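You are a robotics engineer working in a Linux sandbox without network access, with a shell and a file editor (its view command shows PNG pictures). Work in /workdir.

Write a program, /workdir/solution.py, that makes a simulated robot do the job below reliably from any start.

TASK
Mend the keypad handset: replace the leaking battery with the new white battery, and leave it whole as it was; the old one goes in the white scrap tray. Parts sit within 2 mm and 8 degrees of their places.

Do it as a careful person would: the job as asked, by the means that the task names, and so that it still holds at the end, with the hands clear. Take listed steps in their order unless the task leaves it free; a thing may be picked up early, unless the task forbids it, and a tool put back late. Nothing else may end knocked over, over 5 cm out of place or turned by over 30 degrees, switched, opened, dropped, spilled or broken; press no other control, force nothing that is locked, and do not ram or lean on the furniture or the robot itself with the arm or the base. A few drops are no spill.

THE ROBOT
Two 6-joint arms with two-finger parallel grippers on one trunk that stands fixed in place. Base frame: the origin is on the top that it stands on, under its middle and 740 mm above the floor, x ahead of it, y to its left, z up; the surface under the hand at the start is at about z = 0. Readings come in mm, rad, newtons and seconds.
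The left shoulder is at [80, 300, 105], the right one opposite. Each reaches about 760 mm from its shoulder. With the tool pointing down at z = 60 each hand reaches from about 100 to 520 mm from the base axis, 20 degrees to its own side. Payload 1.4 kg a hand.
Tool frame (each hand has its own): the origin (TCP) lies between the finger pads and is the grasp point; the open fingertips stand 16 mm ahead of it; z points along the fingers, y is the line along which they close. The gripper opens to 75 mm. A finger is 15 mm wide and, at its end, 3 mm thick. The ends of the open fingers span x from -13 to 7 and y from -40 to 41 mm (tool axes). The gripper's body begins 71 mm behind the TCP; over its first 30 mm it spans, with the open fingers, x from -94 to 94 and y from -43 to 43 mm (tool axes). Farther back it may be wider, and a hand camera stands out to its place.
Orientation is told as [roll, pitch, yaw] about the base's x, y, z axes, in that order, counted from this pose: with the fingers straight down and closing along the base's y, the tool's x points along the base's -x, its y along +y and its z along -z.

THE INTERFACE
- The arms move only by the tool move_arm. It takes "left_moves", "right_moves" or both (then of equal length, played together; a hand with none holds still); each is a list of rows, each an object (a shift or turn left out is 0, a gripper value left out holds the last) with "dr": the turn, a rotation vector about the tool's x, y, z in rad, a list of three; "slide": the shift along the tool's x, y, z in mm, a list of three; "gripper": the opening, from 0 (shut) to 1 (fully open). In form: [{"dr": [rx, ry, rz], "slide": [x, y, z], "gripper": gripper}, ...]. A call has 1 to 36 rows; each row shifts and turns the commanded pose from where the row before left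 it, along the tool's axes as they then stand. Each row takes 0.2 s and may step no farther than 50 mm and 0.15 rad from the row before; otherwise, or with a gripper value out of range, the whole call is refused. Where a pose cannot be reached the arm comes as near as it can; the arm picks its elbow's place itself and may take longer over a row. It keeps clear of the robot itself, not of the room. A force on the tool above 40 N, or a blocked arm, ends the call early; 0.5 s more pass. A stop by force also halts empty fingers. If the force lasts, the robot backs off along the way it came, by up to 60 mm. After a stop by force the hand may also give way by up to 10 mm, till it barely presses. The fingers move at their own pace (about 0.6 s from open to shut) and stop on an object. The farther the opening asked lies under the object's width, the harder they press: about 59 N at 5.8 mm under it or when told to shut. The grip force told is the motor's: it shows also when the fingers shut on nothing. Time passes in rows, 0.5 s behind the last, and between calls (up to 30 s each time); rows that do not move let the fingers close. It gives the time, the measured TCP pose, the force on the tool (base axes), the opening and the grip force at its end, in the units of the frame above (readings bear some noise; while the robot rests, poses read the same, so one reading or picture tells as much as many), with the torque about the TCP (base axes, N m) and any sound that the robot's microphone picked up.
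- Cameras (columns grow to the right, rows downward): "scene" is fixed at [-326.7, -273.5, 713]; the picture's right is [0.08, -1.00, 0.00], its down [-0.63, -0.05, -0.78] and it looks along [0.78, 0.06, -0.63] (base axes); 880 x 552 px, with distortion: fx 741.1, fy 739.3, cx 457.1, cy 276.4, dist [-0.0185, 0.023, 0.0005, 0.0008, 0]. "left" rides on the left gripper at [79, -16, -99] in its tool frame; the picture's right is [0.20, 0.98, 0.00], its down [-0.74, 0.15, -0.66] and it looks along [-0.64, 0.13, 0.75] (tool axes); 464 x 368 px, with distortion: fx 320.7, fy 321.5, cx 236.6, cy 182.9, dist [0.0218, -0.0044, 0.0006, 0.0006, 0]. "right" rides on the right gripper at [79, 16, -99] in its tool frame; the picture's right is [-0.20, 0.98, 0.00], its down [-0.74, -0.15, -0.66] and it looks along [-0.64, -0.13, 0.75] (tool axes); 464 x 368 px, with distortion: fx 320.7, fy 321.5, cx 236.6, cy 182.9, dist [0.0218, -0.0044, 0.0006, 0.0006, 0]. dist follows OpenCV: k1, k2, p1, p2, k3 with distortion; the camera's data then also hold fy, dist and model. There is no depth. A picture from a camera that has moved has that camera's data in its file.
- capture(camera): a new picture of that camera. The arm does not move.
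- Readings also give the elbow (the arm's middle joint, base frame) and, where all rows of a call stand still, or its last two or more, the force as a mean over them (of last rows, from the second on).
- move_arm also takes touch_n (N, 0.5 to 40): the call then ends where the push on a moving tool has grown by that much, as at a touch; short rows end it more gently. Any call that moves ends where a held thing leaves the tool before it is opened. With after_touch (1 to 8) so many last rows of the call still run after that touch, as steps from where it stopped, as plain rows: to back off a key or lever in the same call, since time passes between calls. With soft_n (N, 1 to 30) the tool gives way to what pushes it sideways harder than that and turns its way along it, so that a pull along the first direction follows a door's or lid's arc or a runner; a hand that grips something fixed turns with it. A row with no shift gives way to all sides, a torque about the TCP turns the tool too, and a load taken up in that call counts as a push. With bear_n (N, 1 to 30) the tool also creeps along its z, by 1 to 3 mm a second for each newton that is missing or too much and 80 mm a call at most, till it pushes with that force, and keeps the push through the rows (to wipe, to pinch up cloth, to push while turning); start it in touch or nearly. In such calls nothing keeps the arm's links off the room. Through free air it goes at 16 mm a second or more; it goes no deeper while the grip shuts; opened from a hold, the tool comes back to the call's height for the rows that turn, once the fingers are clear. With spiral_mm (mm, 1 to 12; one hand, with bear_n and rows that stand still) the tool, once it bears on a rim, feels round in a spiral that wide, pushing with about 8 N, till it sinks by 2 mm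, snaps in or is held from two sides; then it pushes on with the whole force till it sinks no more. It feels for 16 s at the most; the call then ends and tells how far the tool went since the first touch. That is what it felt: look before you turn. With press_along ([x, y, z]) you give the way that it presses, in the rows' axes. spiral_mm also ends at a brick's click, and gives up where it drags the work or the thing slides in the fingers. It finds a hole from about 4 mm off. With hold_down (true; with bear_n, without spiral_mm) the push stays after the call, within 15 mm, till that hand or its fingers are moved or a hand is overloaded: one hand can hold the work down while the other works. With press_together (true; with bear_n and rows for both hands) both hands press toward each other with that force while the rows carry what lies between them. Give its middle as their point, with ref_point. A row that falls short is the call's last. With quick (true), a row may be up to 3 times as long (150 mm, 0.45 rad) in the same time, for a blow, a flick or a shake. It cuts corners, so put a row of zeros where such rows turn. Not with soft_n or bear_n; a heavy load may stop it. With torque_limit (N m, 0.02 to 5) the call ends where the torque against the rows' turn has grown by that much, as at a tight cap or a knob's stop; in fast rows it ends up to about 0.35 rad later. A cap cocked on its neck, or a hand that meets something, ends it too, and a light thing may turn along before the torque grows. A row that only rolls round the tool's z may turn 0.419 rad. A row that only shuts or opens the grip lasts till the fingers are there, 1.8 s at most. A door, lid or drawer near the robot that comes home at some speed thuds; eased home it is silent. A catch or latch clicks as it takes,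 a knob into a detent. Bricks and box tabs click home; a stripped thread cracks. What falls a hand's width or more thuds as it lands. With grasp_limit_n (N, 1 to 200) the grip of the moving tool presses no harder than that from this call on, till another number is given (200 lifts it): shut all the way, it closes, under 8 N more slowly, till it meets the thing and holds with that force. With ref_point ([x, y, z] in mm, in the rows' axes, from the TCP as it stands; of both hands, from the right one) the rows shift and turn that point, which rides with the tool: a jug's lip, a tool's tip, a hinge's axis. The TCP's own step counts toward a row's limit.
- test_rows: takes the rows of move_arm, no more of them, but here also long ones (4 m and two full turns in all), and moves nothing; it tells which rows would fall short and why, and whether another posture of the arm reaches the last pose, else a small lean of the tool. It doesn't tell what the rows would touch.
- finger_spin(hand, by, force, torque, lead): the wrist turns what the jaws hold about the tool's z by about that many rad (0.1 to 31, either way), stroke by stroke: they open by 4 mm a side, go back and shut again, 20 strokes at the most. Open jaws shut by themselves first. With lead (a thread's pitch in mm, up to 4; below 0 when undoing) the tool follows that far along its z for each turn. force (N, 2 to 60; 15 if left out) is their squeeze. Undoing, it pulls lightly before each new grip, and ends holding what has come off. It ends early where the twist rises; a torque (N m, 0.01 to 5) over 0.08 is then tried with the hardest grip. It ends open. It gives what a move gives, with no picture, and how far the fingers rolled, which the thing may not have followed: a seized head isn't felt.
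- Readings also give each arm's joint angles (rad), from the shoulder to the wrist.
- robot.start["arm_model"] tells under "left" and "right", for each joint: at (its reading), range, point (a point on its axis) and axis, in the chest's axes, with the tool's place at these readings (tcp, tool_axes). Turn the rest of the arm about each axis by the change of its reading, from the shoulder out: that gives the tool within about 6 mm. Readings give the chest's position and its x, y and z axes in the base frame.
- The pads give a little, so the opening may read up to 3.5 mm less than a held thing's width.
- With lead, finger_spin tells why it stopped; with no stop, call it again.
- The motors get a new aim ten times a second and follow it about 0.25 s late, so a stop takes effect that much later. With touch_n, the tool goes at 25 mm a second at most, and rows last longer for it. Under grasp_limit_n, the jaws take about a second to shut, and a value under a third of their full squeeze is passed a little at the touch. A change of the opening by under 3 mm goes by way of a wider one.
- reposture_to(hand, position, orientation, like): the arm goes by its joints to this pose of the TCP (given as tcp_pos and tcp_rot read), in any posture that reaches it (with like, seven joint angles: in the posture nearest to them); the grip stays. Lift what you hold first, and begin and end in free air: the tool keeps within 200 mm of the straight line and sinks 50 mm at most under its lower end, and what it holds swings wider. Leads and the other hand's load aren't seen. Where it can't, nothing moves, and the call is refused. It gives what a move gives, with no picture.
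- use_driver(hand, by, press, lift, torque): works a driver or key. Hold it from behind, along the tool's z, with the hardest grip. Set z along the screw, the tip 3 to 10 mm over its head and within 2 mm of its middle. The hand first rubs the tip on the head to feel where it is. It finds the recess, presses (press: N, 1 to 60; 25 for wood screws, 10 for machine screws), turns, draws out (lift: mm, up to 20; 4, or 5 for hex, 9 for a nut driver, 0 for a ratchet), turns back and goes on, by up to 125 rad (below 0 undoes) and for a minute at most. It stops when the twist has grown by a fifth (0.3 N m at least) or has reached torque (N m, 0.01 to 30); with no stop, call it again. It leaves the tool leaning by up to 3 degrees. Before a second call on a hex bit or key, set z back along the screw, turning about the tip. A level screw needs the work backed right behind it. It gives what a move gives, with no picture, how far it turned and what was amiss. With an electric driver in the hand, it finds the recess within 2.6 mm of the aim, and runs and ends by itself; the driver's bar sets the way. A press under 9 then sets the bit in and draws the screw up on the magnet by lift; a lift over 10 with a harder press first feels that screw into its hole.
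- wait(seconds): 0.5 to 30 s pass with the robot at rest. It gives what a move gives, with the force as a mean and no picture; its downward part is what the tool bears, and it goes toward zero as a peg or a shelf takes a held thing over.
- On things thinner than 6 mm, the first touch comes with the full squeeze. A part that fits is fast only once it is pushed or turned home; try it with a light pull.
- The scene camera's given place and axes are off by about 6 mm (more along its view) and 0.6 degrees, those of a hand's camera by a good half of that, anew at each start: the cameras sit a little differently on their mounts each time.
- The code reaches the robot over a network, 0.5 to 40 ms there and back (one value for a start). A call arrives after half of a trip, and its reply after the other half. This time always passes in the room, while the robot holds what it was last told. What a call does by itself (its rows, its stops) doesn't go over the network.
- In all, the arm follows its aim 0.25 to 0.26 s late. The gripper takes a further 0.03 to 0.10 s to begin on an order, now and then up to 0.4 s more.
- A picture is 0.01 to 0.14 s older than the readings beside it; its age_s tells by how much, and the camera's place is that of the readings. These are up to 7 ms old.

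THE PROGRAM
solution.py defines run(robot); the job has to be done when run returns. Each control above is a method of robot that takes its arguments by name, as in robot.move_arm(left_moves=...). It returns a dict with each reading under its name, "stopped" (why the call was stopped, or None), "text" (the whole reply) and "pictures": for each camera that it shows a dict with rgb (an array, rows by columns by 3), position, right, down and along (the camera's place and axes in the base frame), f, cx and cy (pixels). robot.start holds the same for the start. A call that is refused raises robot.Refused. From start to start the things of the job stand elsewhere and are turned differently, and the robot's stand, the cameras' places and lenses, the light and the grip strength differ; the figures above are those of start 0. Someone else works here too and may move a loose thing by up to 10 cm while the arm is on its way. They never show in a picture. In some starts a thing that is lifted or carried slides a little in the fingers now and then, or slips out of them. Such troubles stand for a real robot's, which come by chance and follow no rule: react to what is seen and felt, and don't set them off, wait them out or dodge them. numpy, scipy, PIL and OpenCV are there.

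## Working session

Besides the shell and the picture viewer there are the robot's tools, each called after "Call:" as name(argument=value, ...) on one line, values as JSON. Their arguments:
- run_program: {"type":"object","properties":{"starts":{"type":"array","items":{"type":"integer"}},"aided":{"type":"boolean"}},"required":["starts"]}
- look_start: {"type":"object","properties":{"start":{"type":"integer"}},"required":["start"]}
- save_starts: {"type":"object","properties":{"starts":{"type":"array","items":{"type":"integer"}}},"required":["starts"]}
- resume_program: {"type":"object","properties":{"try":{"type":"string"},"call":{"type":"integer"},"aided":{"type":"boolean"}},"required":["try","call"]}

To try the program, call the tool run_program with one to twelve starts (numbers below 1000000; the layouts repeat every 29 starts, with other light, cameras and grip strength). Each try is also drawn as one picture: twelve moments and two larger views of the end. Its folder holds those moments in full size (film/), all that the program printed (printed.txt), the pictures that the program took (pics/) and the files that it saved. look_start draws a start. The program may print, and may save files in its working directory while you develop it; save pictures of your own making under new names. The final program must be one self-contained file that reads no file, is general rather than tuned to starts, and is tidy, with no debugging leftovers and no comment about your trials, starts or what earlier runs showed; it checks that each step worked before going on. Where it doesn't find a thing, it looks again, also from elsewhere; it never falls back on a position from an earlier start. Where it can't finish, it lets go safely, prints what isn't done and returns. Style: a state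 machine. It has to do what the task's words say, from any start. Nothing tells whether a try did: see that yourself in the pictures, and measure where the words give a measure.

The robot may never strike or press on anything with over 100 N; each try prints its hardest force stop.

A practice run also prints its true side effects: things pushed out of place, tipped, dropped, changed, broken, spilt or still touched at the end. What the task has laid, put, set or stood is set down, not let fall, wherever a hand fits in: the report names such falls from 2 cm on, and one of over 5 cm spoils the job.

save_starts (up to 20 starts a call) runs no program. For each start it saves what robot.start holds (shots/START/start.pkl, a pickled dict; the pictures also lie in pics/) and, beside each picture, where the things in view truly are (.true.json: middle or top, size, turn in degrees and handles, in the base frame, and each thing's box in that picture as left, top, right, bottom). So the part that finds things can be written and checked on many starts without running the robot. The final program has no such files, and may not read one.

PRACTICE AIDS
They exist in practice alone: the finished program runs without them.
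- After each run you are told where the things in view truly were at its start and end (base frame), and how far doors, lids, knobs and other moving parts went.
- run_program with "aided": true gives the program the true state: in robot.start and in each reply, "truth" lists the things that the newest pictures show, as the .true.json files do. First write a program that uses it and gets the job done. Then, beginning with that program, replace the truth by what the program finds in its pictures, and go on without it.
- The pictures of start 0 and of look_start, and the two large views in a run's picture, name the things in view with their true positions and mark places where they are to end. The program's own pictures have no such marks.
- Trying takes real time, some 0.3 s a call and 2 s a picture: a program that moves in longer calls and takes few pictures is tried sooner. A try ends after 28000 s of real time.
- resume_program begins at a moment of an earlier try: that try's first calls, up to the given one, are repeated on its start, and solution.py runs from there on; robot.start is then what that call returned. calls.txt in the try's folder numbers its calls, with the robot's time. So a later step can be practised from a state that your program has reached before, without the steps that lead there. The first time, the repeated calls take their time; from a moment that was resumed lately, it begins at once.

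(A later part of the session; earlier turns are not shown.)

```bash
cd /workdir; cat src/b_edges.py src/d_chain.py
```

```text
# ---------------------------------------------------------------- fitting outlines to pictures

STEP, DARK_LINE, LIGHT_LINE, GRID_LINE = range(4)
CELL, CELLS = 2.0, 281                             # the raster on which things are sought
RASTER = CELL * (np.mgrid[:CELLS, :CELLS].reshape(2, -1).T - CELLS // 2)
FAINT = np.array([0.045, 0.035, 0.06, 0.015])      # contrast that counts half, for each kind of mark


class Marks:
    """Sample points on the edges and lines of a thing, in the thing's frame.

    Each has a direction, a kind and the colour found on its left. A point on the rim of a wall
    also has the way down that wall, so that it is used only where the wall does not confuse it.
    """

    FIELDS = ("at", "along", "kind", "colour", "wall", "width")

    def __init__(self, at, along, kind, colour, wall=0.0, width=0.0):
        self.at, self.along = np.asarray(at, float), np.asarray(along, float)
        for name, value in zip(self.FIELDS[2:], (kind, colour, wall, width)):
            setattr(self, name, np.broadcast_to(value, len(self.at)))

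    def __add__(self, other):
        return Marks(*(np.concatenate([getattr(self, k), getattr(other, k)]) for k in self.FIELDS))

    def __getitem__(self, pick):
        return Marks(*(getattr(self, k)[pick] for k in self.FIELDS))

    def moved(self, T):
        return Marks(apply(T, self.at), self.along @ T[:3, :3].T, self.kind, self.colour, self.wall, self.width)


def joined(marks):
    marks = list(marks)
    return sum(marks[1:], marks[0])


def line(a, b, kind, colour, wall=0.0, width=0.0, pitch=2.0, margin=1.0):
    a, b = np.array(a, float), np.array(b, float)
    length = np.linalg.norm(b - a)
    along = (b - a) / length
    s = np.linspace(margin, length - margin, max(1, int((length - 2 * margin) / pitch) + 1))
    return Marks(a + s[:, None] * along, np.tile(along, (len(s), 1)), kind, colour, wall, width)


def outline(x0, x1, y0, y1, z, colour, wall=0.0, corner=1.0, sides="ESWN"):
    """The straight stretches of a rectangle's rim: E is its end at x1, W at x0, N its side at y1."""
    ends = {"E": ((x1, y0), (x1, y1)), "N": ((x1, y1), (x0, y1)),
            "W": ((x0, y1), (x0, y0)), "S": ((x0, y0), (x1, y0))}
    return joined(line((*ends[k][0], z), (*ends[k][1], z), STEP, colour, wall, margin=corner) for k in sides)


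def hidden(points, eye, solids):
    """Which points are screened from the eye by one of the solids, each (pose, low corner, high corner)."""
    out = np.zeros(len(points), bool)
    for T, low, high in solids:
        back = inv(T)
        p, ray = apply(back, points), apply(back, eye) - apply(back, points)
        ray = np.where(np.abs(ray) < 1e-9, 1e-9, ray)
        a, b = (np.array(low) - p) / ray, (np.array(high) - p) / ray
        enter, leave = np.minimum(a, b).max(1), np.maximum(a, b).min(1)
        out |= (leave > np.maximum(enter, 0.002)) & (enter < 1)
    return out


class Fit:
    def __init__(self, T, share, seen):
        self.T, self.share, self.seen = T, share, seen


class View:
    """One picture with its lens and the pose of its camera."""

    def __init__(self, picture):
        self.rgb = picture["rgb"].astype(np.float32)
        self.height, self.width = self.rgb.shape[:2]
        self.f = np.array([picture["f"], picture.get("fy", picture["f"])])
        self.c = np.array([picture["cx"], picture["cy"]])
        self.dist = np.array(picture.get("dist", np.zeros(5)), float)
        u, _, v = np.linalg.svd(np.array([picture["right"], picture["down"], picture["along"]], float).T)
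        self.T = pose(picture["position"], u @ v)
        self.blocked = np.zeros((self.height, self.width), np.uint8)
        self.colours = colour_maps(self.rgb)

    def project(self, points):
        X = apply(inv(self.T), points)
        x, y = (X[:, :2] / np.maximum(X[:, 2:], 1.0)).clip(-2, 2).T
        k1, k2, p1, p2, k3 = self.dist
        r2 = x * x + y * y
        k = 1 + r2 * (k1 + r2 * (k2 + r2 * k3))
        return np.c_[x * k + 2 * p1 * x * y + p2 * (r2 + 2 * x * x),
                     y * k + p1 * (r2 + 2 * y * y) + 2 * p2 * x * y] * self.f + self.c

    def on_plane(self, pixels, z):
        K = np.array([[self.f[0], 0, self.c[0]], [0, self.f[1], self.c[1]], [0, 0, 1]])
        n = cv2.undistortPoints(np.asarray(pixels, float).reshape(-1, 1, 2), K, self.dist).reshape(-1, 2)
        rays = np.c_[n, np.ones(len(n))] @ self.T[:3, :3].T
        return self.T[:3, 3] + rays * ((z - self.T[2, 3]) / np.minimum(rays[:, 2], -1e-3))[:, None]

    def shows(self, points, border=3):
        uv = self.project(points)
        inside = ((uv > border) & (uv < np.array([self.width, self.height]) - 1 - border)).all(1)
        inside &= apply(inv(self.T), points)[:, 2] > 10
        column, row = np.rint(uv * inside[:, None]).astype(int).T
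        return inside & (self.blocked[row, column] == 0)

    def block(self, points):
        """Leaves out what lies behind the body with these corners."""
        hull = cv2.convexHull(self.project(points).astype(np.int32))
        cv2.fillConvexPoly(self.blocked, hull, 1)
        cv2.polylines(self.blocked, [hull], True, 1, 5)

    def from_above(self, colours, z):
        """Colour maps as seen on a level plane over the board, and where they are known."""
        points = np.c_[RASTER, np.full(len(RASTER), z)]
        known = self.shows(points) & (np.linalg.norm(points - self.T[:3, 3], axis=1) < 420)
        uv = self.project(points).reshape(CELLS, CELLS, 2)
        return {c: self.sample(self.colours[c], uv) for c in colours}, known.reshape(CELLS, CELLS)

    @staticmethod
    def sample(image, uv):
        uv = uv.astype(np.float32)
        return cv2.remap(image, uv[..., 0], uv[..., 1], cv2.INTER_LINEAR, borderMode=cv2.BORDER_REPLICATE)

    def colour_at(self, colour, points):
        return self.sample(self.colours[colour], self.project(points)[None])[0]

    def frames(self, marks, T):
        """Each mark's pixel, the unit vectors along it and to its outer side, and pixels per millimetre."""
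        at, along = apply(T, marks.at), marks.along @ T[:3, :3].T
        uv = self.project(at)
        tangent = self.project(at + 0.1 * along) - uv
        tangent /= np.linalg.norm(tangent, axis=1, keepdims=True) + 1e-12
        normal = np.c_[-tangent[:, 1], tangent[:, 0]]
        scale = ((self.project(at + 0.1 * np.cross(along, T[:3, 2])) - uv) * normal).sum(1) * 10
        return uv, tangent, normal, np.abs(scale)

    def usable(self, marks, T, solids):
        at = apply(T, marks.at)
        ok = self.shows(at) & ~hidden(at + 0.3 * T[:3, 2], self.T[:3, 3], solids)
        uv, _, normal, _ = self.frames(marks, T)
        wall = ((self.project(at - marks.wall[:, None] * T[:3, 2]) - uv) * normal).sum(1)
        rim = (wall < 0.6) | (wall > 3.5)
        foot = wall < -3.5
        return marks[ok & np.where(marks.wall < 0, foot, rim)]

    def profiles(self, marks, T, reach):
        """How much the picture looks like each mark at offsets across it, in half pixels."""
        uv, tangent, normal, scale = self.frames(marks, T)
        pad = 12
        offsets = np.arange(-2 * reach - pad, 2 * reach + pad + 1) * 0.5
        across = uv[:, None] + offsets[None, :, None] * normal[:, None]
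        stretch = np.where(marks.kind == GRID_LINE, 1.5, 0.8)[:, None, None] * tangent[:, None]
        rgb = np.mean([self.sample(self.rgb, across + k * stretch) for k in (-2, -1, 0, 1, 2)], axis=0)
        rgb = gaussian_filter1d(rgb, 1.0, axis=1)
        count = len(offsets) - 2 * pad
        index = np.arange(count)[None] + pad
        rows = np.arange(len(uv))[:, None]
        step = np.linalg.norm(rgb[rows, index + 1] - rgb[rows, index - 1], axis=2) / 1.7
        level = rgb.max(2)
        gap = np.clip(np.round(marks.width * scale + 3), 4, pad).astype(int)[:, None]
        left, middle, right = level[rows, index - gap], level[rows, index], level[rows, index + gap]
        bump = (left + right) / 2 - middle
        bump = np.where((marks.kind == LIGHT_LINE)[:, None], -bump, bump)
        plain = np.abs(left - right) < 2 * bump + 1
        raw = np.where((marks.kind == STEP)[:, None], step, bump) / (level.mean(1, keepdims=True) + 30)
        gate = np.ones_like(raw)
        for colour in np.unique(marks.colour):
            pick = marks.colour == colour
            gate[pick] = self.sample(self.colours[colour], across[pick])[:, pad - 5:pad - 5 + count]
        gate *= plain | (marks.kind == STEP)[:, None]
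        strength = np.maximum(raw, 0)
        return raw, gate * strength / (strength + FAINT[marks.kind][:, None]), normal

    def gains(self, marks, T, normal):
        """Pixels that each mark moves across itself for each of the six ways the thing can move."""
        uv = self.project(apply(T, marks.at))
        columns = []
        for k, size in enumerate((0.05,) * 3 + (0.0005,) * 3):
            moved = self.project(apply(T @ unscrew(np.eye(6)[k] * size), marks.at))
            columns.append(((moved - uv) * normal).sum(1) / size)
        return np.array(columns).T

    def measure(self, marks, T, reach):
        """The offset in pixels of the best edge near each mark, and how clear it is."""
        raw, score, normal = self.profiles(marks, T, reach)
        offsets = np.arange(-2 * reach, 2 * reach + 1) * 0.5
        peak = np.zeros(raw.shape, bool)
        peak[:, 1:-1] = (raw[:, 1:-1] >= raw[:, :-2]) & (raw[:, 1:-1] > raw[:, 2:])
        best = (peak * score * np.maximum(raw, 0) * np.exp(-0.5 * (offsets / (0.6 * reach)) ** 2)).argmax(1)
        best = best.clip(1, len(offsets) - 2)
        rows = np.arange(len(best))
        a, b, c = raw[rows, best - 1], raw[rows, best], raw[rows, best + 1]
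        fine = (0.5 * (a - c) / np.minimum(a - 2 * b + c, -1e-9)).clip(-1, 1)
        return offsets[best] + 0.5 * fine, (peak * score)[rows, best], normal

    def search(self, marks, T, sigma, reach):
        """The pose, within about sigma of T, at which the most marks lie on something like them."""
        _, score, normal = self.profiles(marks, T, reach)
        gains = self.gains(marks, T, normal) * sigma * 2
        rows = np.arange(len(score))[:, None]
        dice = np.random.default_rng(0)
        mean, root = np.zeros(6), np.eye(6)
        for blur in (5.0, 4.0, 3.0, 2.5, 2.0, 1.5, 1.0):
            soft = np.pad(gaussian_filter1d(score, blur, axis=1), ((0, 0), (1, 1)))
            tries = mean + dice.standard_normal((700, 6)) @ root.T
            tries[0] = mean
            index = np.rint(gains @ tries.T + 2 * reach + 1).astype(int).clip(0, soft.shape[1] - 1)
            value = soft[rows, index].mean(0) - 0.002 * (tries ** 2).sum(1)
            elite = tries[np.argsort(-value)[:30]]
            mean = elite[:8].mean(0)
            root = np.linalg.cholesky((elite - mean).T @ (elite - mean) / len(elite) * 1.3 + 1e-6 * np.eye(6))
        return T @ unscrew(mean * sigma)

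    def fit(self, marks, guess, sigma, solids=(), reach=0, start=None):
        """Fits the thing's pose to the picture; sigma tells how far it may be from the guess."""
        T = guess if start is None else start
        use = self.usable(marks, T, solids)
        if len(use.at) < 20:
            return Fit(guess, 0.0, 0)
        if reach:
            T = self.search(use, T, sigma, reach)
        if reach > 10:
            T = self.search(use, T, sigma * 6 / reach, 8)
        share = 0.0
        for span, cut in ((4, 3.0), (3, 1.8), (2, 1.2), (2, 1.0)):
            use = self.usable(marks, T, solids)
            if len(use.at) < 20:
                return Fit(guess, 0.0, 0)
            offset, clear, normal = self.measure(use, T, span)
            gains = self.gains(use, T, normal)
            away = screw(inv(guess) @ T)
            change = np.zeros(6)
            for _ in range(4):
                rest = offset - gains @ change
                weight = 2.0 * clear ** 2 * np.maximum(0, 1 - (rest / cut) ** 2) ** 2
                change = np.linalg.solve((gains.T * weight) @ gains + np.diag(sigma ** -2.0),
                                         (gains.T * weight) @ offset - away / sigma ** 2)
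            T = T @ unscrew(change)
            share = float(np.mean((np.abs(offset - gains @ change) < 0.8) & (clear > 0.25)))
        return Fit(T, share, len(use.at))
# ---------------------------------------------------------------- the arm's joints

SIDE = "right"
DOWN = np.diag([-1.0, 1.0, -1.0])       # tool axes with the fingers straight down
TIP = pose((0, 0, 16), DOWN)            # the hand's frame: between the fingertips, x ahead and z up


class Chain:
    """Kinematics of one arm, from the model that the robot gives at the start."""

    def __init__(self, start):
        model = start["arm_model"][SIDE]
        chest = pose(start["chest position"], np.array(start["chest axes"], float).T)
        real = [k for k, axis in enumerate(model["axis"]) if np.any(axis)]
        axes = np.array(model["axis"], float)[real] @ chest[:3, :3].T
        self.axes = axes / np.linalg.norm(axes, axis=1, keepdims=True)
        self.points = apply(chest, np.array(model["point"], float)[real])
        self.rest = np.array(model["at"], float)[real]
        self.low, self.high = np.array(model["range"], float)[real].T
        u, _, v = np.linalg.svd(np.array(model["tool_axes"], float).T)
        self.real, self.hand = real, chest @ pose(model["tcp"], u @ v) @ TIP

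    def forward(self, q):
        """The hand's pose at these joint angles, and how it moves with each of them."""
        T, frames = np.eye(4), []
        for axis, point, angle in zip(self.axes, self.points, q - self.rest):
            frames.append((T[:3, :3] @ axis, apply(T, point)))
            R = turn(axis * angle)
            T = T @ pose(point - R @ point, R)
        T = T @ self.hand
        return T, np.array([np.r_[np.cross(axis, T[:3, 3] - point), axis] for axis, point in frames]).T

    def solve(self, goal, q):
        """The joint angles near q that bring the hand to the goal, or None."""
        q = np.array(q, float)
        for _ in range(25):
            T, J = self.forward(q)
            miss = np.r_[goal[:3, 3] - T[:3, 3], rotvec(goal @ inv(T))]
            if np.abs(miss[:3]).max() < 1e-3 and np.abs(miss[3:]).max() < 1e-6:
                return q
            step = np.linalg.lstsq(J, miss, rcond=None)[0]
            q += step * min(1.0, 0.4 / np.abs(step).max())
        return None

    def within(self, q, margin):
        return q is not None and bool(np.all((q > self.low + margin) & (q < self.high - margin)))
```

```bash
cd /workdir; cat src/e_models.py src/f_arm.py
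```

```text
# ---------------------------------------------------------------- the things of the job
# The board's frame has its origin in the middle of the nest, on the board, with x toward the
# handset's foot. A part's frame has its origin in the middle of its top, with x along its length.

HERE = np.eye(4)
FENCE, DECK, BLOCKS, HEAD = 6.75, 7.75, 13.75, 19.85        # heights over the board
BAY = 14.45                                                 # the bay's middle along the handset
FENCE_PLAN = [(-30, 30, 25.6, 35.2), (-30, 30, -35.2, -25.6), (-72.1, -60.6, -15.1, 15.1), (60.6, 72.1, -15.1, 15.1)]
FENCES = joined(outline(*plan, FENCE, ANY, FENCE, 1.5) for plan in FENCE_PLAN)
FENCE_SOLIDS = [(HERE, (x0, y0, 0), (x1, y1, FENCE)) for x0, x1, y0, y1 in FENCE_PLAN]

HANDSET = (joined(line((x, -18, HEAD), (x, -2, HEAD), LIGHT_LINE, ANY, width=1.3, pitch=1.5)
                  for x in -45.8 + 3.0 * np.arange(-2, 3))
           + outline(-60, -31, -25, 25, HEAD - 0.1, GREY, 19.0, 8.0, "SWN"))
SIM_CARD = outline(4.6, 29.6, -7.55, 7.55, 8.3, ANY)
HANDSET_BOXES = [((-60, -25, 0), (60, 25, DECK)), ((-60, -25, 0), (-31, 25, HEAD - 0.2)),
                 ((-28.3, -22.6, 0), (-12.5, 22.6, BLOCKS)), ((41.3, -22.6, 0), (57.3, 22.6, BLOCKS))]
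HANDSET_BOXES += [((x, y, 0), (x + 10.6, y + 5.1, BLOCKS)) for x in (-12.5, 30.7) for y in (-22.6, 17.5)]

# One finger's edge against the board, from the middle of its tip: forward, outward, up.
FINGER = np.array([(-5.95, 20.05, 57.6), (-5.94, 7.62, 27.86), (-6.1, 2.56, 0.68), (-5.08, 0.2, 0.34),
                   (5.08, 0.09, 0.54), (17.64, 0.15, 14.17), (48.47, 2.22, 48.28)])


def finger_edges(gap):
    return [(FINGER + (0, gap / 2, 0)) * (1, side, 1) for side in (1, -1)]


def finger_marks(gap):
    left, right = finger_edges(gap)
    return joined(line(a, b, STEP, GREY, pitch=1.2, margin=0.6)
                  for edge in (left, right[::-1]) for a, b in zip(edge, edge[1:]))


def grid_marks(phase, middle, radius=150.0):
    """The board's printed squares round a point."""
    xs, ys = (p + 20.0 * np.arange(np.ceil((m - radius - p) / 20), (m + radius - p) / 20)
              for p, m in zip(phase, middle))
    lines = [((x, ys[0], 0), (x, ys[-1], 0)) for x in xs] + [((xs[0], y, 0), (xs[-1], y, 0)) for y in ys]
    return joined(line(a, b, GRID_LINE, RED, pitch=4.0, margin=2.0) for a, b in lines)


class Thing:
    """What a thing looks like. Its face and what surrounds it are patches: (colour, weight, rectangles)."""

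    def __init__(self, name, size, marks, face, surround, symmetric=True):
        self.name, self.marks, self.symmetric = name, marks, symmetric
        self.face, self.patches = face, face + surround
        self.length, self.width, self.height = size
        self.box = ((-self.length / 2, -self.width / 2, -self.height), (self.length / 2, self.width / 2, 0.0))
        self.corners = np.array(np.meshgrid(*zip(*self.box))).reshape(3, -1).T
        self.templates = [(yaw, self.template(yaw)) for yaw in np.radians(np.arange(-90, 90 if symmetric else 270, 7.5))]

    def template(self, yaw):
        half = int(max(np.abs(plans).max() for _, _, plans in self.patches) * 1.3 / CELL)
        offsets = CELL * (np.mgrid[:2 * half + 1, :2 * half + 1].transpose(1, 2, 0) - half)
        x, y = (offsets @ turn((0, 0, yaw))[:2, :2]).transpose(2, 0, 1)
        kernels = {}
        for colour, weight, plans in self.patches:
            inside = np.any([(x >= x0) & (x <= x1) & (y >= y0) & (y <= y1) for x0, x1, y0, y1 in plans], axis=0)
            kernels[colour] = kernels.get(colour, 0.0) + weight * inside / inside.sum()
        return kernels

    def shares(self, view, T, colour, plans):
        """How much of each of these rectangles has the colour; None where too little of it shows."""
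        for x0, x1, y0, y1 in plans:
            points = apply(T, np.mgrid[x0 + 0.5:x1, y0 + 0.5:y1, 0:1].reshape(3, -1).T)
            shown = view.shows(points)
            yield np.mean(view.colour_at(colour, points[shown]) > 0.5) if shown.mean() > 0.4 else None

    def matches(self, view, T):
        """Whether the thing's own face shows there, in its colours."""
        return all(share is not None and (share > 0.65 if weight > 0 else share < 0.35)
                   for colour, weight, plans in self.face for share in self.shares(view, T, colour, plans))


class Part(Thing):
    """A thing that the hand moves. Seated, its top is at seat; the fingertips go depth below its top."""

    def __init__(self, name, size, marks, face, surround, seat, depth, squeeze, snaps):
        super().__init__(name, size, marks, face, surround, symmetric=snaps)
        self.seat, self.depth, self.squeeze, self.snaps = seat, depth, squeeze, snaps


def ring(x0, x1, y0, y1, inner=2.0, outer=8.0):
    a, b = inner, outer
    return [(x0 - b, x1 + b, y1 + a, y1 + b), (x0 - b, x1 + b, y0 - b, y0 - a),
            (x0 - b, x0 - a, y0 - a, y1 + a), (x1 + a, x1 + b, y0 - a, y1 + a)]


def plate(name, size, colour, corner, ribs, rib_size, seat, depth):
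    plan = (-size[0] / 2, size[0] / 2, -size[1] / 2, size[1] / 2)
    marks = outline(*plan, 0, colour, size[2], corner) + joined(
        line((x, -rib_size[0] / 2, 0), (x, rib_size[0] / 2, 0), DARK_LINE, ANY, width=rib_size[1], pitch=3.0)
        for x in ribs)
    return Part(name, size, marks, [(colour, 1, [plan])], [(colour, -1, ring(*plan))], seat, depth, 200, True)


class Battery(Part):
    """Both batteries have a blue band at their contacts; the leaking one has brown stains."""

    def __init__(self, name, stained):
        plan, band = (-26.5, 26.5, -17, 17), (-26.5, -19.6, -17, 17)
        marks = (outline(*plan, 0, ANY, 6.0, 1.5, "ESN") + outline(*band, 0, BLUE, 6.0, 1.5, "W")
                 + outline(*band, 0, BLUE, 0.0, 1.5, "E"))
        face = [(BLUE, 0.7, [(-26.5, -19.6, -17, -7), (-26.5, -19.6, 7, 17)]), (RED, -0.3, [plan])]
        surround = [(BLUE, -0.7, ring(*band)), (RED, 0.3, ring(*plan))]
        super().__init__(name, (53, 34, 6), marks, face, surround, BLOCKS, 5.0, 35, False)
        self.stained = stained

    def matches(self, view, T):
        plain = next(self.shares(view, T, GREY, [(-16, 24, -14, 14)]))
        return super().matches(view, T) and plain is not None and (plain < 0.92) == self.stained


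COVER = plate("green cover", (89.9, 50, 11), GREEN, 5.0, 10.0 * np.arange(-3, 4), (32, 2.4), 19.65, 9.0)
LID = plate("yellow lid", (64.1, 42, 4), YELLOW, 6.0, (-16, 0, 16), (30, 1.5), 17.65, 7.5)
OLD_BATTERY, NEW_BATTERY = Battery("leaking battery", True), Battery("new battery", False)
TRAY_PLAN = (-42.5, 42.5, -57.5, 57.5)
TRAY = Thing("scrap tray", (85, 115, 20),
             outline(*TRAY_PLAN, 0, PALE, 20.0, 10.0) + outline(-39.5, 39.5, -54.5, 54.5, 0, ANY, 0.0, 10.0),
             [(PALE, 1, [TRAY_PLAN])], [(RED, 1, ring(*TRAY_PLAN, 8.0, 18.0))])
TRAY_FLOOR = 4.0
RAIL_PLAN = [(x - 2, x + 2, -15, 15) for x in (-18, 18)]
RAILS = Thing("empty rails", (40, 30, FENCE), joined(outline(*plan, 0, ANY, FENCE) for plan in RAIL_PLAN),
              [(RED, -1, RAIL_PLAN)], [(RED, 1, [(-8, 8, -15, 15)] + ring(-20, 20, -15, 15, 7.0, 12.0))])
# ---------------------------------------------------------------- moving the arm

class Trouble(Exception):
    """The job cannot go on."""


class Arm:
    """Moves the hand, in poses as the motors read them. Each soft joint is aimed ahead by its lag."""

    STIFFNESS = 1000.0 * np.array([80, 170, 85, 10, 10, 10])        # N mm per rad

    def __init__(self, robot):
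        self.robot, self.chain = robot, Chain(robot.start)
        self.lag = np.array([[4, 8, 8, 5, 7, 5], [-5, -14, -6, -10, -7, -7]]) / 1000.0      # going up, going down
        self.sounds = []
        self.read(robot.start)
        self.aim = self.q

    def read(self, reply):
        R = Rotation.from_euler("xyz", reply[SIDE + "_tcp_rot"]).as_matrix()
        self.pose = pose(reply[SIDE + "_tcp_pos"], R @ DOWN) @ TIP
        coarse = np.array(reply[SIDE + "_joint angles"])[self.chain.real]
        fine = self.chain.solve(self.pose, coarse)
        self.q = coarse if fine is None else fine
        self.gap, self.force = reply[SIDE + "_finger_gap"], np.array(reply[SIDE + "_wrist_force"])
        self.stopped = reply["stopped"]
        self.sounds += [line for line in reply["text"].splitlines() if line.startswith("heard")]
        if self.stopped:
            self.aim = self.q

    def heard(self, sound):
        return any(sound in line for line in self.sounds)

    def send(self, aims, gap=None, **options):
        """Plays a list of joint aims as rows."""
        rows, last = [], self.aim
        for aim in aims:
            before = self.chain.forward(last)[0] @ inv(TIP)
            whole = screw(inv(before) @ self.chain.forward(aim)[0] @ inv(TIP))
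            count = 1 + int(max(np.linalg.norm(whole[:3]) / 40, np.linalg.norm(whole[3:]) / 0.13))
            for share in np.arange(1, count + 1) / count:
                after = self.chain.forward(last + (aim - last) * share)[0] @ inv(TIP)
                step, before = screw(inv(before) @ after), after
                rows.append({"slide": step[:3].tolist(), "dr": step[3:].tolist()})
            last = aim
        if gap is not None:
            rows[0]["gripper"] = float(np.clip(gap / 75.0, 0, 1))
        self.aim = last
        for first in range(0, len(rows), 36):
            self.read(self.robot.move_arm(**{SIDE + "_moves": rows[first:first + 36]}, **options))
            if self.stopped:
                break

    def joints(self, goal, q=None, lean=0.5):
        """Joint angles for a pose. Far out, where the wrist cannot hold it upright, the hand leans."""
        x, y, _ = goal[:3, 3] - self.chain.points[0]
        axis = np.array([y, -x, 0]) / np.hypot(x, y)
        for angle in np.arange(0, lean + 0.01, 0.025):
            found = self.chain.solve(pose(goal[:3, 3], turn(axis * angle) @ goal[:3, :3]), self.q if q is None else q)
            if self.chain.within(found, 0.04):
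                return found
        return None

    def move(self, goal, gap=None, pace=20.0):
        """Takes the hand along a straight line through free air."""
        ends = np.array([np.r_[T[:3, 3], Rotation.from_matrix(T[:3, :3]).as_euler("xyz")] for T in (self.pose, goal)])
        way = ends[1] - ends[0]
        count = 1 + int(max(np.linalg.norm(way[:3]) / pace, np.linalg.norm(way[3:]) / 0.1))
        path = [self.q]
        for stop in np.linspace(*ends, count + 1)[1:]:
            path.append(self.joints(pose(stop[:3], Rotation.from_euler("xyz", stop[3:]).as_matrix()), path[-1]))
            if path[-1] is None:
                raise Trouble("a place is out of the arm's reach")
        steps = np.diff(path, axis=0)
        drive = np.clip(steps / 0.0015, -1, 1)
        aims = path[1:] + self.lag.mean(0) + drive * (self.lag[0] - self.lag[1]) / 2
        if count == 1:
            further = self.aim + 0.6 * steps[0]
            aims[0] = np.where((np.abs(drive[0]) == 1) & ((further - aims[0]) * drive[0] > 0), further, aims[0])
        self.send(aims, gap)
        if not self.stopped:
            for lag, sign in zip(self.lag, (1, -1)):
                moved = (sign * steps[-1] > 0.003) & (sign * (self.q - path[-2]) > 0.003)
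                lag += 0.25 * moved * np.clip(self.aim - self.q - lag, -0.005, 0.005)

    def push(self, force, torque=(0, 0, 0), at=None, rows=1):
        """Aims the joints so that the hand, where it is, bears on what it touches with about this load."""
        q = self.q if at is None else self.joints(at)
        load = self.chain.forward(q)[1].T @ np.r_[force, 1000.0 * np.array(torque)] / self.STIFFNESS
        aim = q + self.lag.mean(0) + load
        self.send(np.linspace(self.aim, aim, rows + 1)[1:])

    def shift(self, way=(0, 0, 0), yaw=0.0, rows=1):
        """Moves the aim itself, whether or not the hand follows."""
        T = self.chain.forward(self.aim)[0]
        aim = self.joints(pose(T[:3, 3] + way, turn((0, 0, yaw)) @ T[:3, :3]), self.aim)
        if aim is None:
            raise Trouble("a place is out of the arm's reach")
        self.send(np.linspace(self.aim, aim, rows + 1)[1:])

    def grip(self, gap, squeeze=None):
        self.send([self.aim], gap, **({} if squeeze is None else {"grasp_limit_n": squeeze}))
```

```bash
cd /workdir; cat src/g_eyes.py eng.py t10.py
```

```text
# ---------------------------------------------------------------- seeing with the hand's camera

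class Eyes:
    """Keeps the hand's true pose over the board, and finds things there."""

    def __init__(self, robot, arm):
        self.robot, self.arm = robot, arm
        self.mount = inv(arm.pose) @ View(robot.start["pictures"][SIDE]).T
        self.fixes = [(arm.pose, raised(arm.pose, -9.0))]       # pairs of read and true pose
        self.heading = np.eye(3)                                # from the base's axes to the board's
        self.phase = None                                       # of the board's squares
        self.solids = []
        self.clear = np.zeros((CELLS, CELLS), bool)

    @property
    def hand(self):
        (read, true), now = self.fixes[-1], self.arm.pose
        return pose(true[:3, 3] + self.heading @ (now - read)[:3, 3], true[:3, :3] @ read[:3, :3].T @ now[:3, :3])

    def as_read(self, goal):
        read, true = self.fixes[-1]
        return pose(read[:3, 3] + self.heading.T @ (goal - true)[:3, 3], read[:3, :3] @ true[:3, :3].T @ goal[:3, :3])

    def fix(self, hand):
        """Notes where the hand truly is, and learns from all such notes how the board is turned."""
        self.fixes.append((self.arm.pose, hand))
        read, true = (np.array([T[0, 3] + 1j * T[1, 3] for T in poses]) for poses in zip(*self.fixes))
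        moves = np.vdot(read - read.mean(), true - true.mean())
        self.heading = turn((0, 0, np.angle(moves + 600 * np.exp(1j * yaw_of(hand @ inv(self.arm.pose))))))

    def rebase(self, frame):
        """From now on all is told in this frame."""
        hand, self.fixes = inv(frame) @ self.hand, []
        self.fix(hand)

    def calibrate(self):
        """Finds how the camera sits on the hand from the open fingers in its picture."""
        view = self.capture()
        view.T = self.mount
        fit = view.fit(finger_marks(self.arm.gap), HERE, spread(4, 4, 0.3, 0.3), reach=30)
        if fit.share > 0.75:
            self.mount = inv(fit.T) @ self.mount
        return fit.share > 0.75

    def capture(self):
        view = View(self.robot.capture(camera=SIDE)["pictures"][SIDE])
        view.T = self.hand @ self.mount
        view.blocked[int(0.82 * view.height):] = 1
        return view

    def look(self, carried=None):
        """A new picture, with the camera placed by the board's squares and the nest."""
        view, hand = self.capture(), self.hand
        for edge in finger_edges(self.arm.gap):
            inner = edge[:2] * (1, 0, 1) + edge[3] * (0, 1, 0)
            view.block(apply(hand, np.r_[edge[1:6], inner[1:]]))
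            view.block(apply(hand, np.r_[edge[[0, 1, 5, 6]], inner, edge[[0, 6]] + (0, 0, 18)]))
        if self.phase is not None:
            fingers = view.blocked.copy()
            if carried is not None:
                view.block(apply(hand, carried))
            self.place(view)
            colours, known = view.from_above([RED], 0.0)
            known[known] = ~hidden(np.c_[RASTER, np.zeros(len(RASTER))][known.ravel()], view.T[:3, 3], self.solids)
            self.clear[known] = colours[RED][known] > 0.3
            view.blocked = fingers
        return view

    def place(self, view):
        hand, guess = self.hand, view.T
        moved, _, turned = apart(hand, self.fixes[-1][1])
        doubt = min(1.2 + 0.02 * moved + 2.0 * turned, 4.0)
        pivot = flat(hand[0, 3], hand[1, 3], 0)
        grid = grid_marks(self.phase, hand[:2, 3])
        board = cv2.erode(view.colours[RED], np.ones((7, 7)))
        for reach in (int(5 * doubt) + 2, 0):
            on_board = view.sample(board, view.project(grid.at)[None])[0] > 0.5
            near = np.linalg.norm(grid.at - view.T[:3, 3], axis=1) < 300
            marks = (grid[on_board & near] + FENCES).moved(inv(pivot))
            fit = view.fit(marks, pivot, spread(doubt, 1.5, 0.7, 0.6), self.solids, reach)
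            view.T = pivot @ inv(fit.T) @ view.T
        view.placed = fit.share > 0.45 and fit.seen > 80
        if view.placed:
            self.fix(view.T @ inv(self.mount))
        else:
            view.T = guess

    def find_squares(self, view):
        """Finds where the lines of the board's squares lie."""
        steps = np.arange(-100, 100, 0.25)
        points = np.stack(np.meshgrid(steps, steps, [0.0], indexing="ij"), -1).reshape(-1, 3)
        uv = view.project(points).reshape(len(steps), len(steps), 2)
        board = view.sample(cv2.erode(view.colours[RED], np.ones((9, 9))), uv) > 0.5
        board &= view.shows(points).reshape(board.shape)
        level = np.log(view.sample(view.rgb, uv)[..., 0] + 10)
        phase = []
        for axis in (0, 1):
            dark = (gaussian_filter1d(level, 5, axis) - gaussian_filter1d(level, 1, axis)).clip(-0.02, 0.02)
            phase.append(steps[(dark * board).sum(1 - axis).reshape(-1, 80).sum(0).argmax()])
        fit = view.fit(grid_marks(phase, (0, 0), 100), HERE, spread(0.5, 0.02, 0.01, 0.01), self.solids)
        self.phase = phase + fit.T[:2, 3]

    @staticmethod
    def sweep(view, thing, z, count=3):
        """The poses at this height at which the thing's colours match the picture best."""
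        colours, known = view.from_above({colour for colour, _, _ in thing.patches}, z)
        layers = {colour: (layer - 0.5) * known for colour, layer in colours.items()}
        scores = np.array([sum(cv2.filter2D(layers[colour], -1, kernel, borderType=cv2.BORDER_CONSTANT)
                               for colour, kernel in kernels.items()) for _, kernels in thing.templates])
        scores = scores.reshape(len(scores), -1)
        best, found = scores.max(0), []
        while len(found) < count and best.max() > 0.3:
            cell = best.argmax()
            found.append(flat(*RASTER[cell], z, thing.templates[scores[:, cell].argmax()][0]))
            best[np.linalg.norm(RASTER - RASTER[cell], axis=1) < 0.7 * thing.width] = 0
        return found

    def spot(self, view, thing, heights):
        """The best fit of the thing anywhere in the picture, lying level at one of these heights."""
        eye, fits = view.T[:3, 3], [Fit(HERE, 0.0, 0)]
        middle = np.mean(heights) - thing.height / 3
        for rough in self.sweep(view, thing, middle):
            for z in heights:
                guess = pose(eye + (rough[:3, 3] - eye) * (eye[2] - z) / (eye[2] - middle), rough[:3, :3])
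                doubt = 2.0 + thing.height / 5
                fit = view.fit(thing.marks, guess, spread(doubt, 0.7, 0.5, 4), reach=int(5 * doubt))
                if fit.seen > 0.4 * len(thing.marks.at) and thing.matches(view, fit.T):
                    fits.append(fit)
        return max(fits, key=lambda fit: fit.share)
for _f in ('head','a_geometry','c_colours','b_edges','d_chain','e_models','f_arm','g_eyes'): exec(open(f'/workdir/src/{_f}.py').read())
import pickle,time
from dev import load, save
from lib import R2rpy
def draw(v,sets,s=3,crop=None,gamma=0.75):
    im=cv2.resize((255*(v.rgb/255)**gamma).astype(np.uint8),None,fx=s,fy=s,interpolation=cv2.INTER_CUBIC)
    for marks,T,solids in sets:
        u=v.usable(marks,T,solids)
        if not len(u.at): continue
        off,cl,_=v.measure(u,T,2)
        for p,o,c in zip(v.project(apply(T,u.at)),off,cl):
            cv2.circle(im,tuple(np.round((p+.5)*s-.5).astype(int)),1,(0,255,255) if abs(o)<.8 and c>.25 else (255,0,255),-1)
    if crop: im=im[crop[1]*s:crop[3]*s,crop[0]*s:crop[2]*s]
    return im
def fmt(T): return '(%.2f %.2f %.2f | %.1f %.1f %.1f)'%(*T[:3,3],*np.degrees(Rotation.from_matrix(T[:3,:3]).as_euler('xyz')))
from eng import *
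class R:
    def __init__(s,st,run):
        s.start=pickle.load(open(f'shots/{st}/start.pkl','rb')); s.log=[r for t,r in pickle.load(open(f'runs/{run}/log.pkl','rb'))]; s.i=-1
    def step(s,arm):
        s.i+=1
        while 'right_tcp_pos' in s.log[s.i]: arm.read(s.log[s.i]); s.i+=1
    def capture(s,camera): return s.log[s.i]
ims=[];ov=[]
for st in [0,1,2,4,10,12,17,26,34]:
    r=R(st,f'015_start{st}'); arm=Arm(r); e=Eyes(r,arm); r.step(arm); t=time.time()
    print(st,e.calibrate()); e.rebase(flat(300,-150,0))
    v=e.look(); c=e.sweep(v,COVER,COVER.seat-3)
    M=FENCES+HANDSET+COVER.marks.moved(flat(BAY,0,COVER.seat))
    fits=[v.fit(M,T@flat(0,0,0,a)@flat(-BAY,0,-COVER.seat+3),spread(4,4,2.5,4),reach=24) for T in c for a in (0,np.pi)]
    print([round(f.share,2) for f in fits]); f=max(fits,key=lambda f:f.share); e.rebase(f.T)
    r.step(arm); v=e.look(); 
    e.solids=FENCE_SOLIDS+[(HERE,*b) for b in HANDSET_BOXES]+[(flat(BAY,0,COVER.seat-.3),*COVER.box)]
    f=v.fit(M,HERE,spread(3,3,1.5,1.5),e.solids,reach=16); print(fmt(f.T),f.share); e.rebase(f.T); v.T=e.hand@e.mount
    e.find_squares(v); print('phase',e.phase)
    for k in range(2,7):
        r.step(arm); h=e.hand; v=e.look(); print(k,v.placed,fmt(h),fmt(e.hand),np.degrees(yaw_of(e.heading)).round(1))
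        for th,hs in ((TRAY,[20]),(RAILS,[FENCE]),(NEW_BATTERY,[6,12.75]),(OLD_BATTERY,[6,12.75]),(LID,[4,10.75]),(COVER,[11,19.65])):
            f=e.spot(v,th,hs)
            if th is TRAY and k==3 or th is RAILS and k==4: ov.append(draw(v,[(th.marks,f.T,())],s=3,crop=(130,0,370,190)))
            if f.share>.3: print('     ',th.name,fmt(f.T),round(f.share,2),f.seen,len(th.marks.at))
    print(time.time()-t); ims.append(e.clear)
save('v/m.png',np.repeat((np.hstack(ims)*255).astype(np.uint8)[...,None],3,2))
save('v/m2.png',np.vstack([np.hstack(ov[0:8:2]),np.hstack(ov[1:8:2])]))
```

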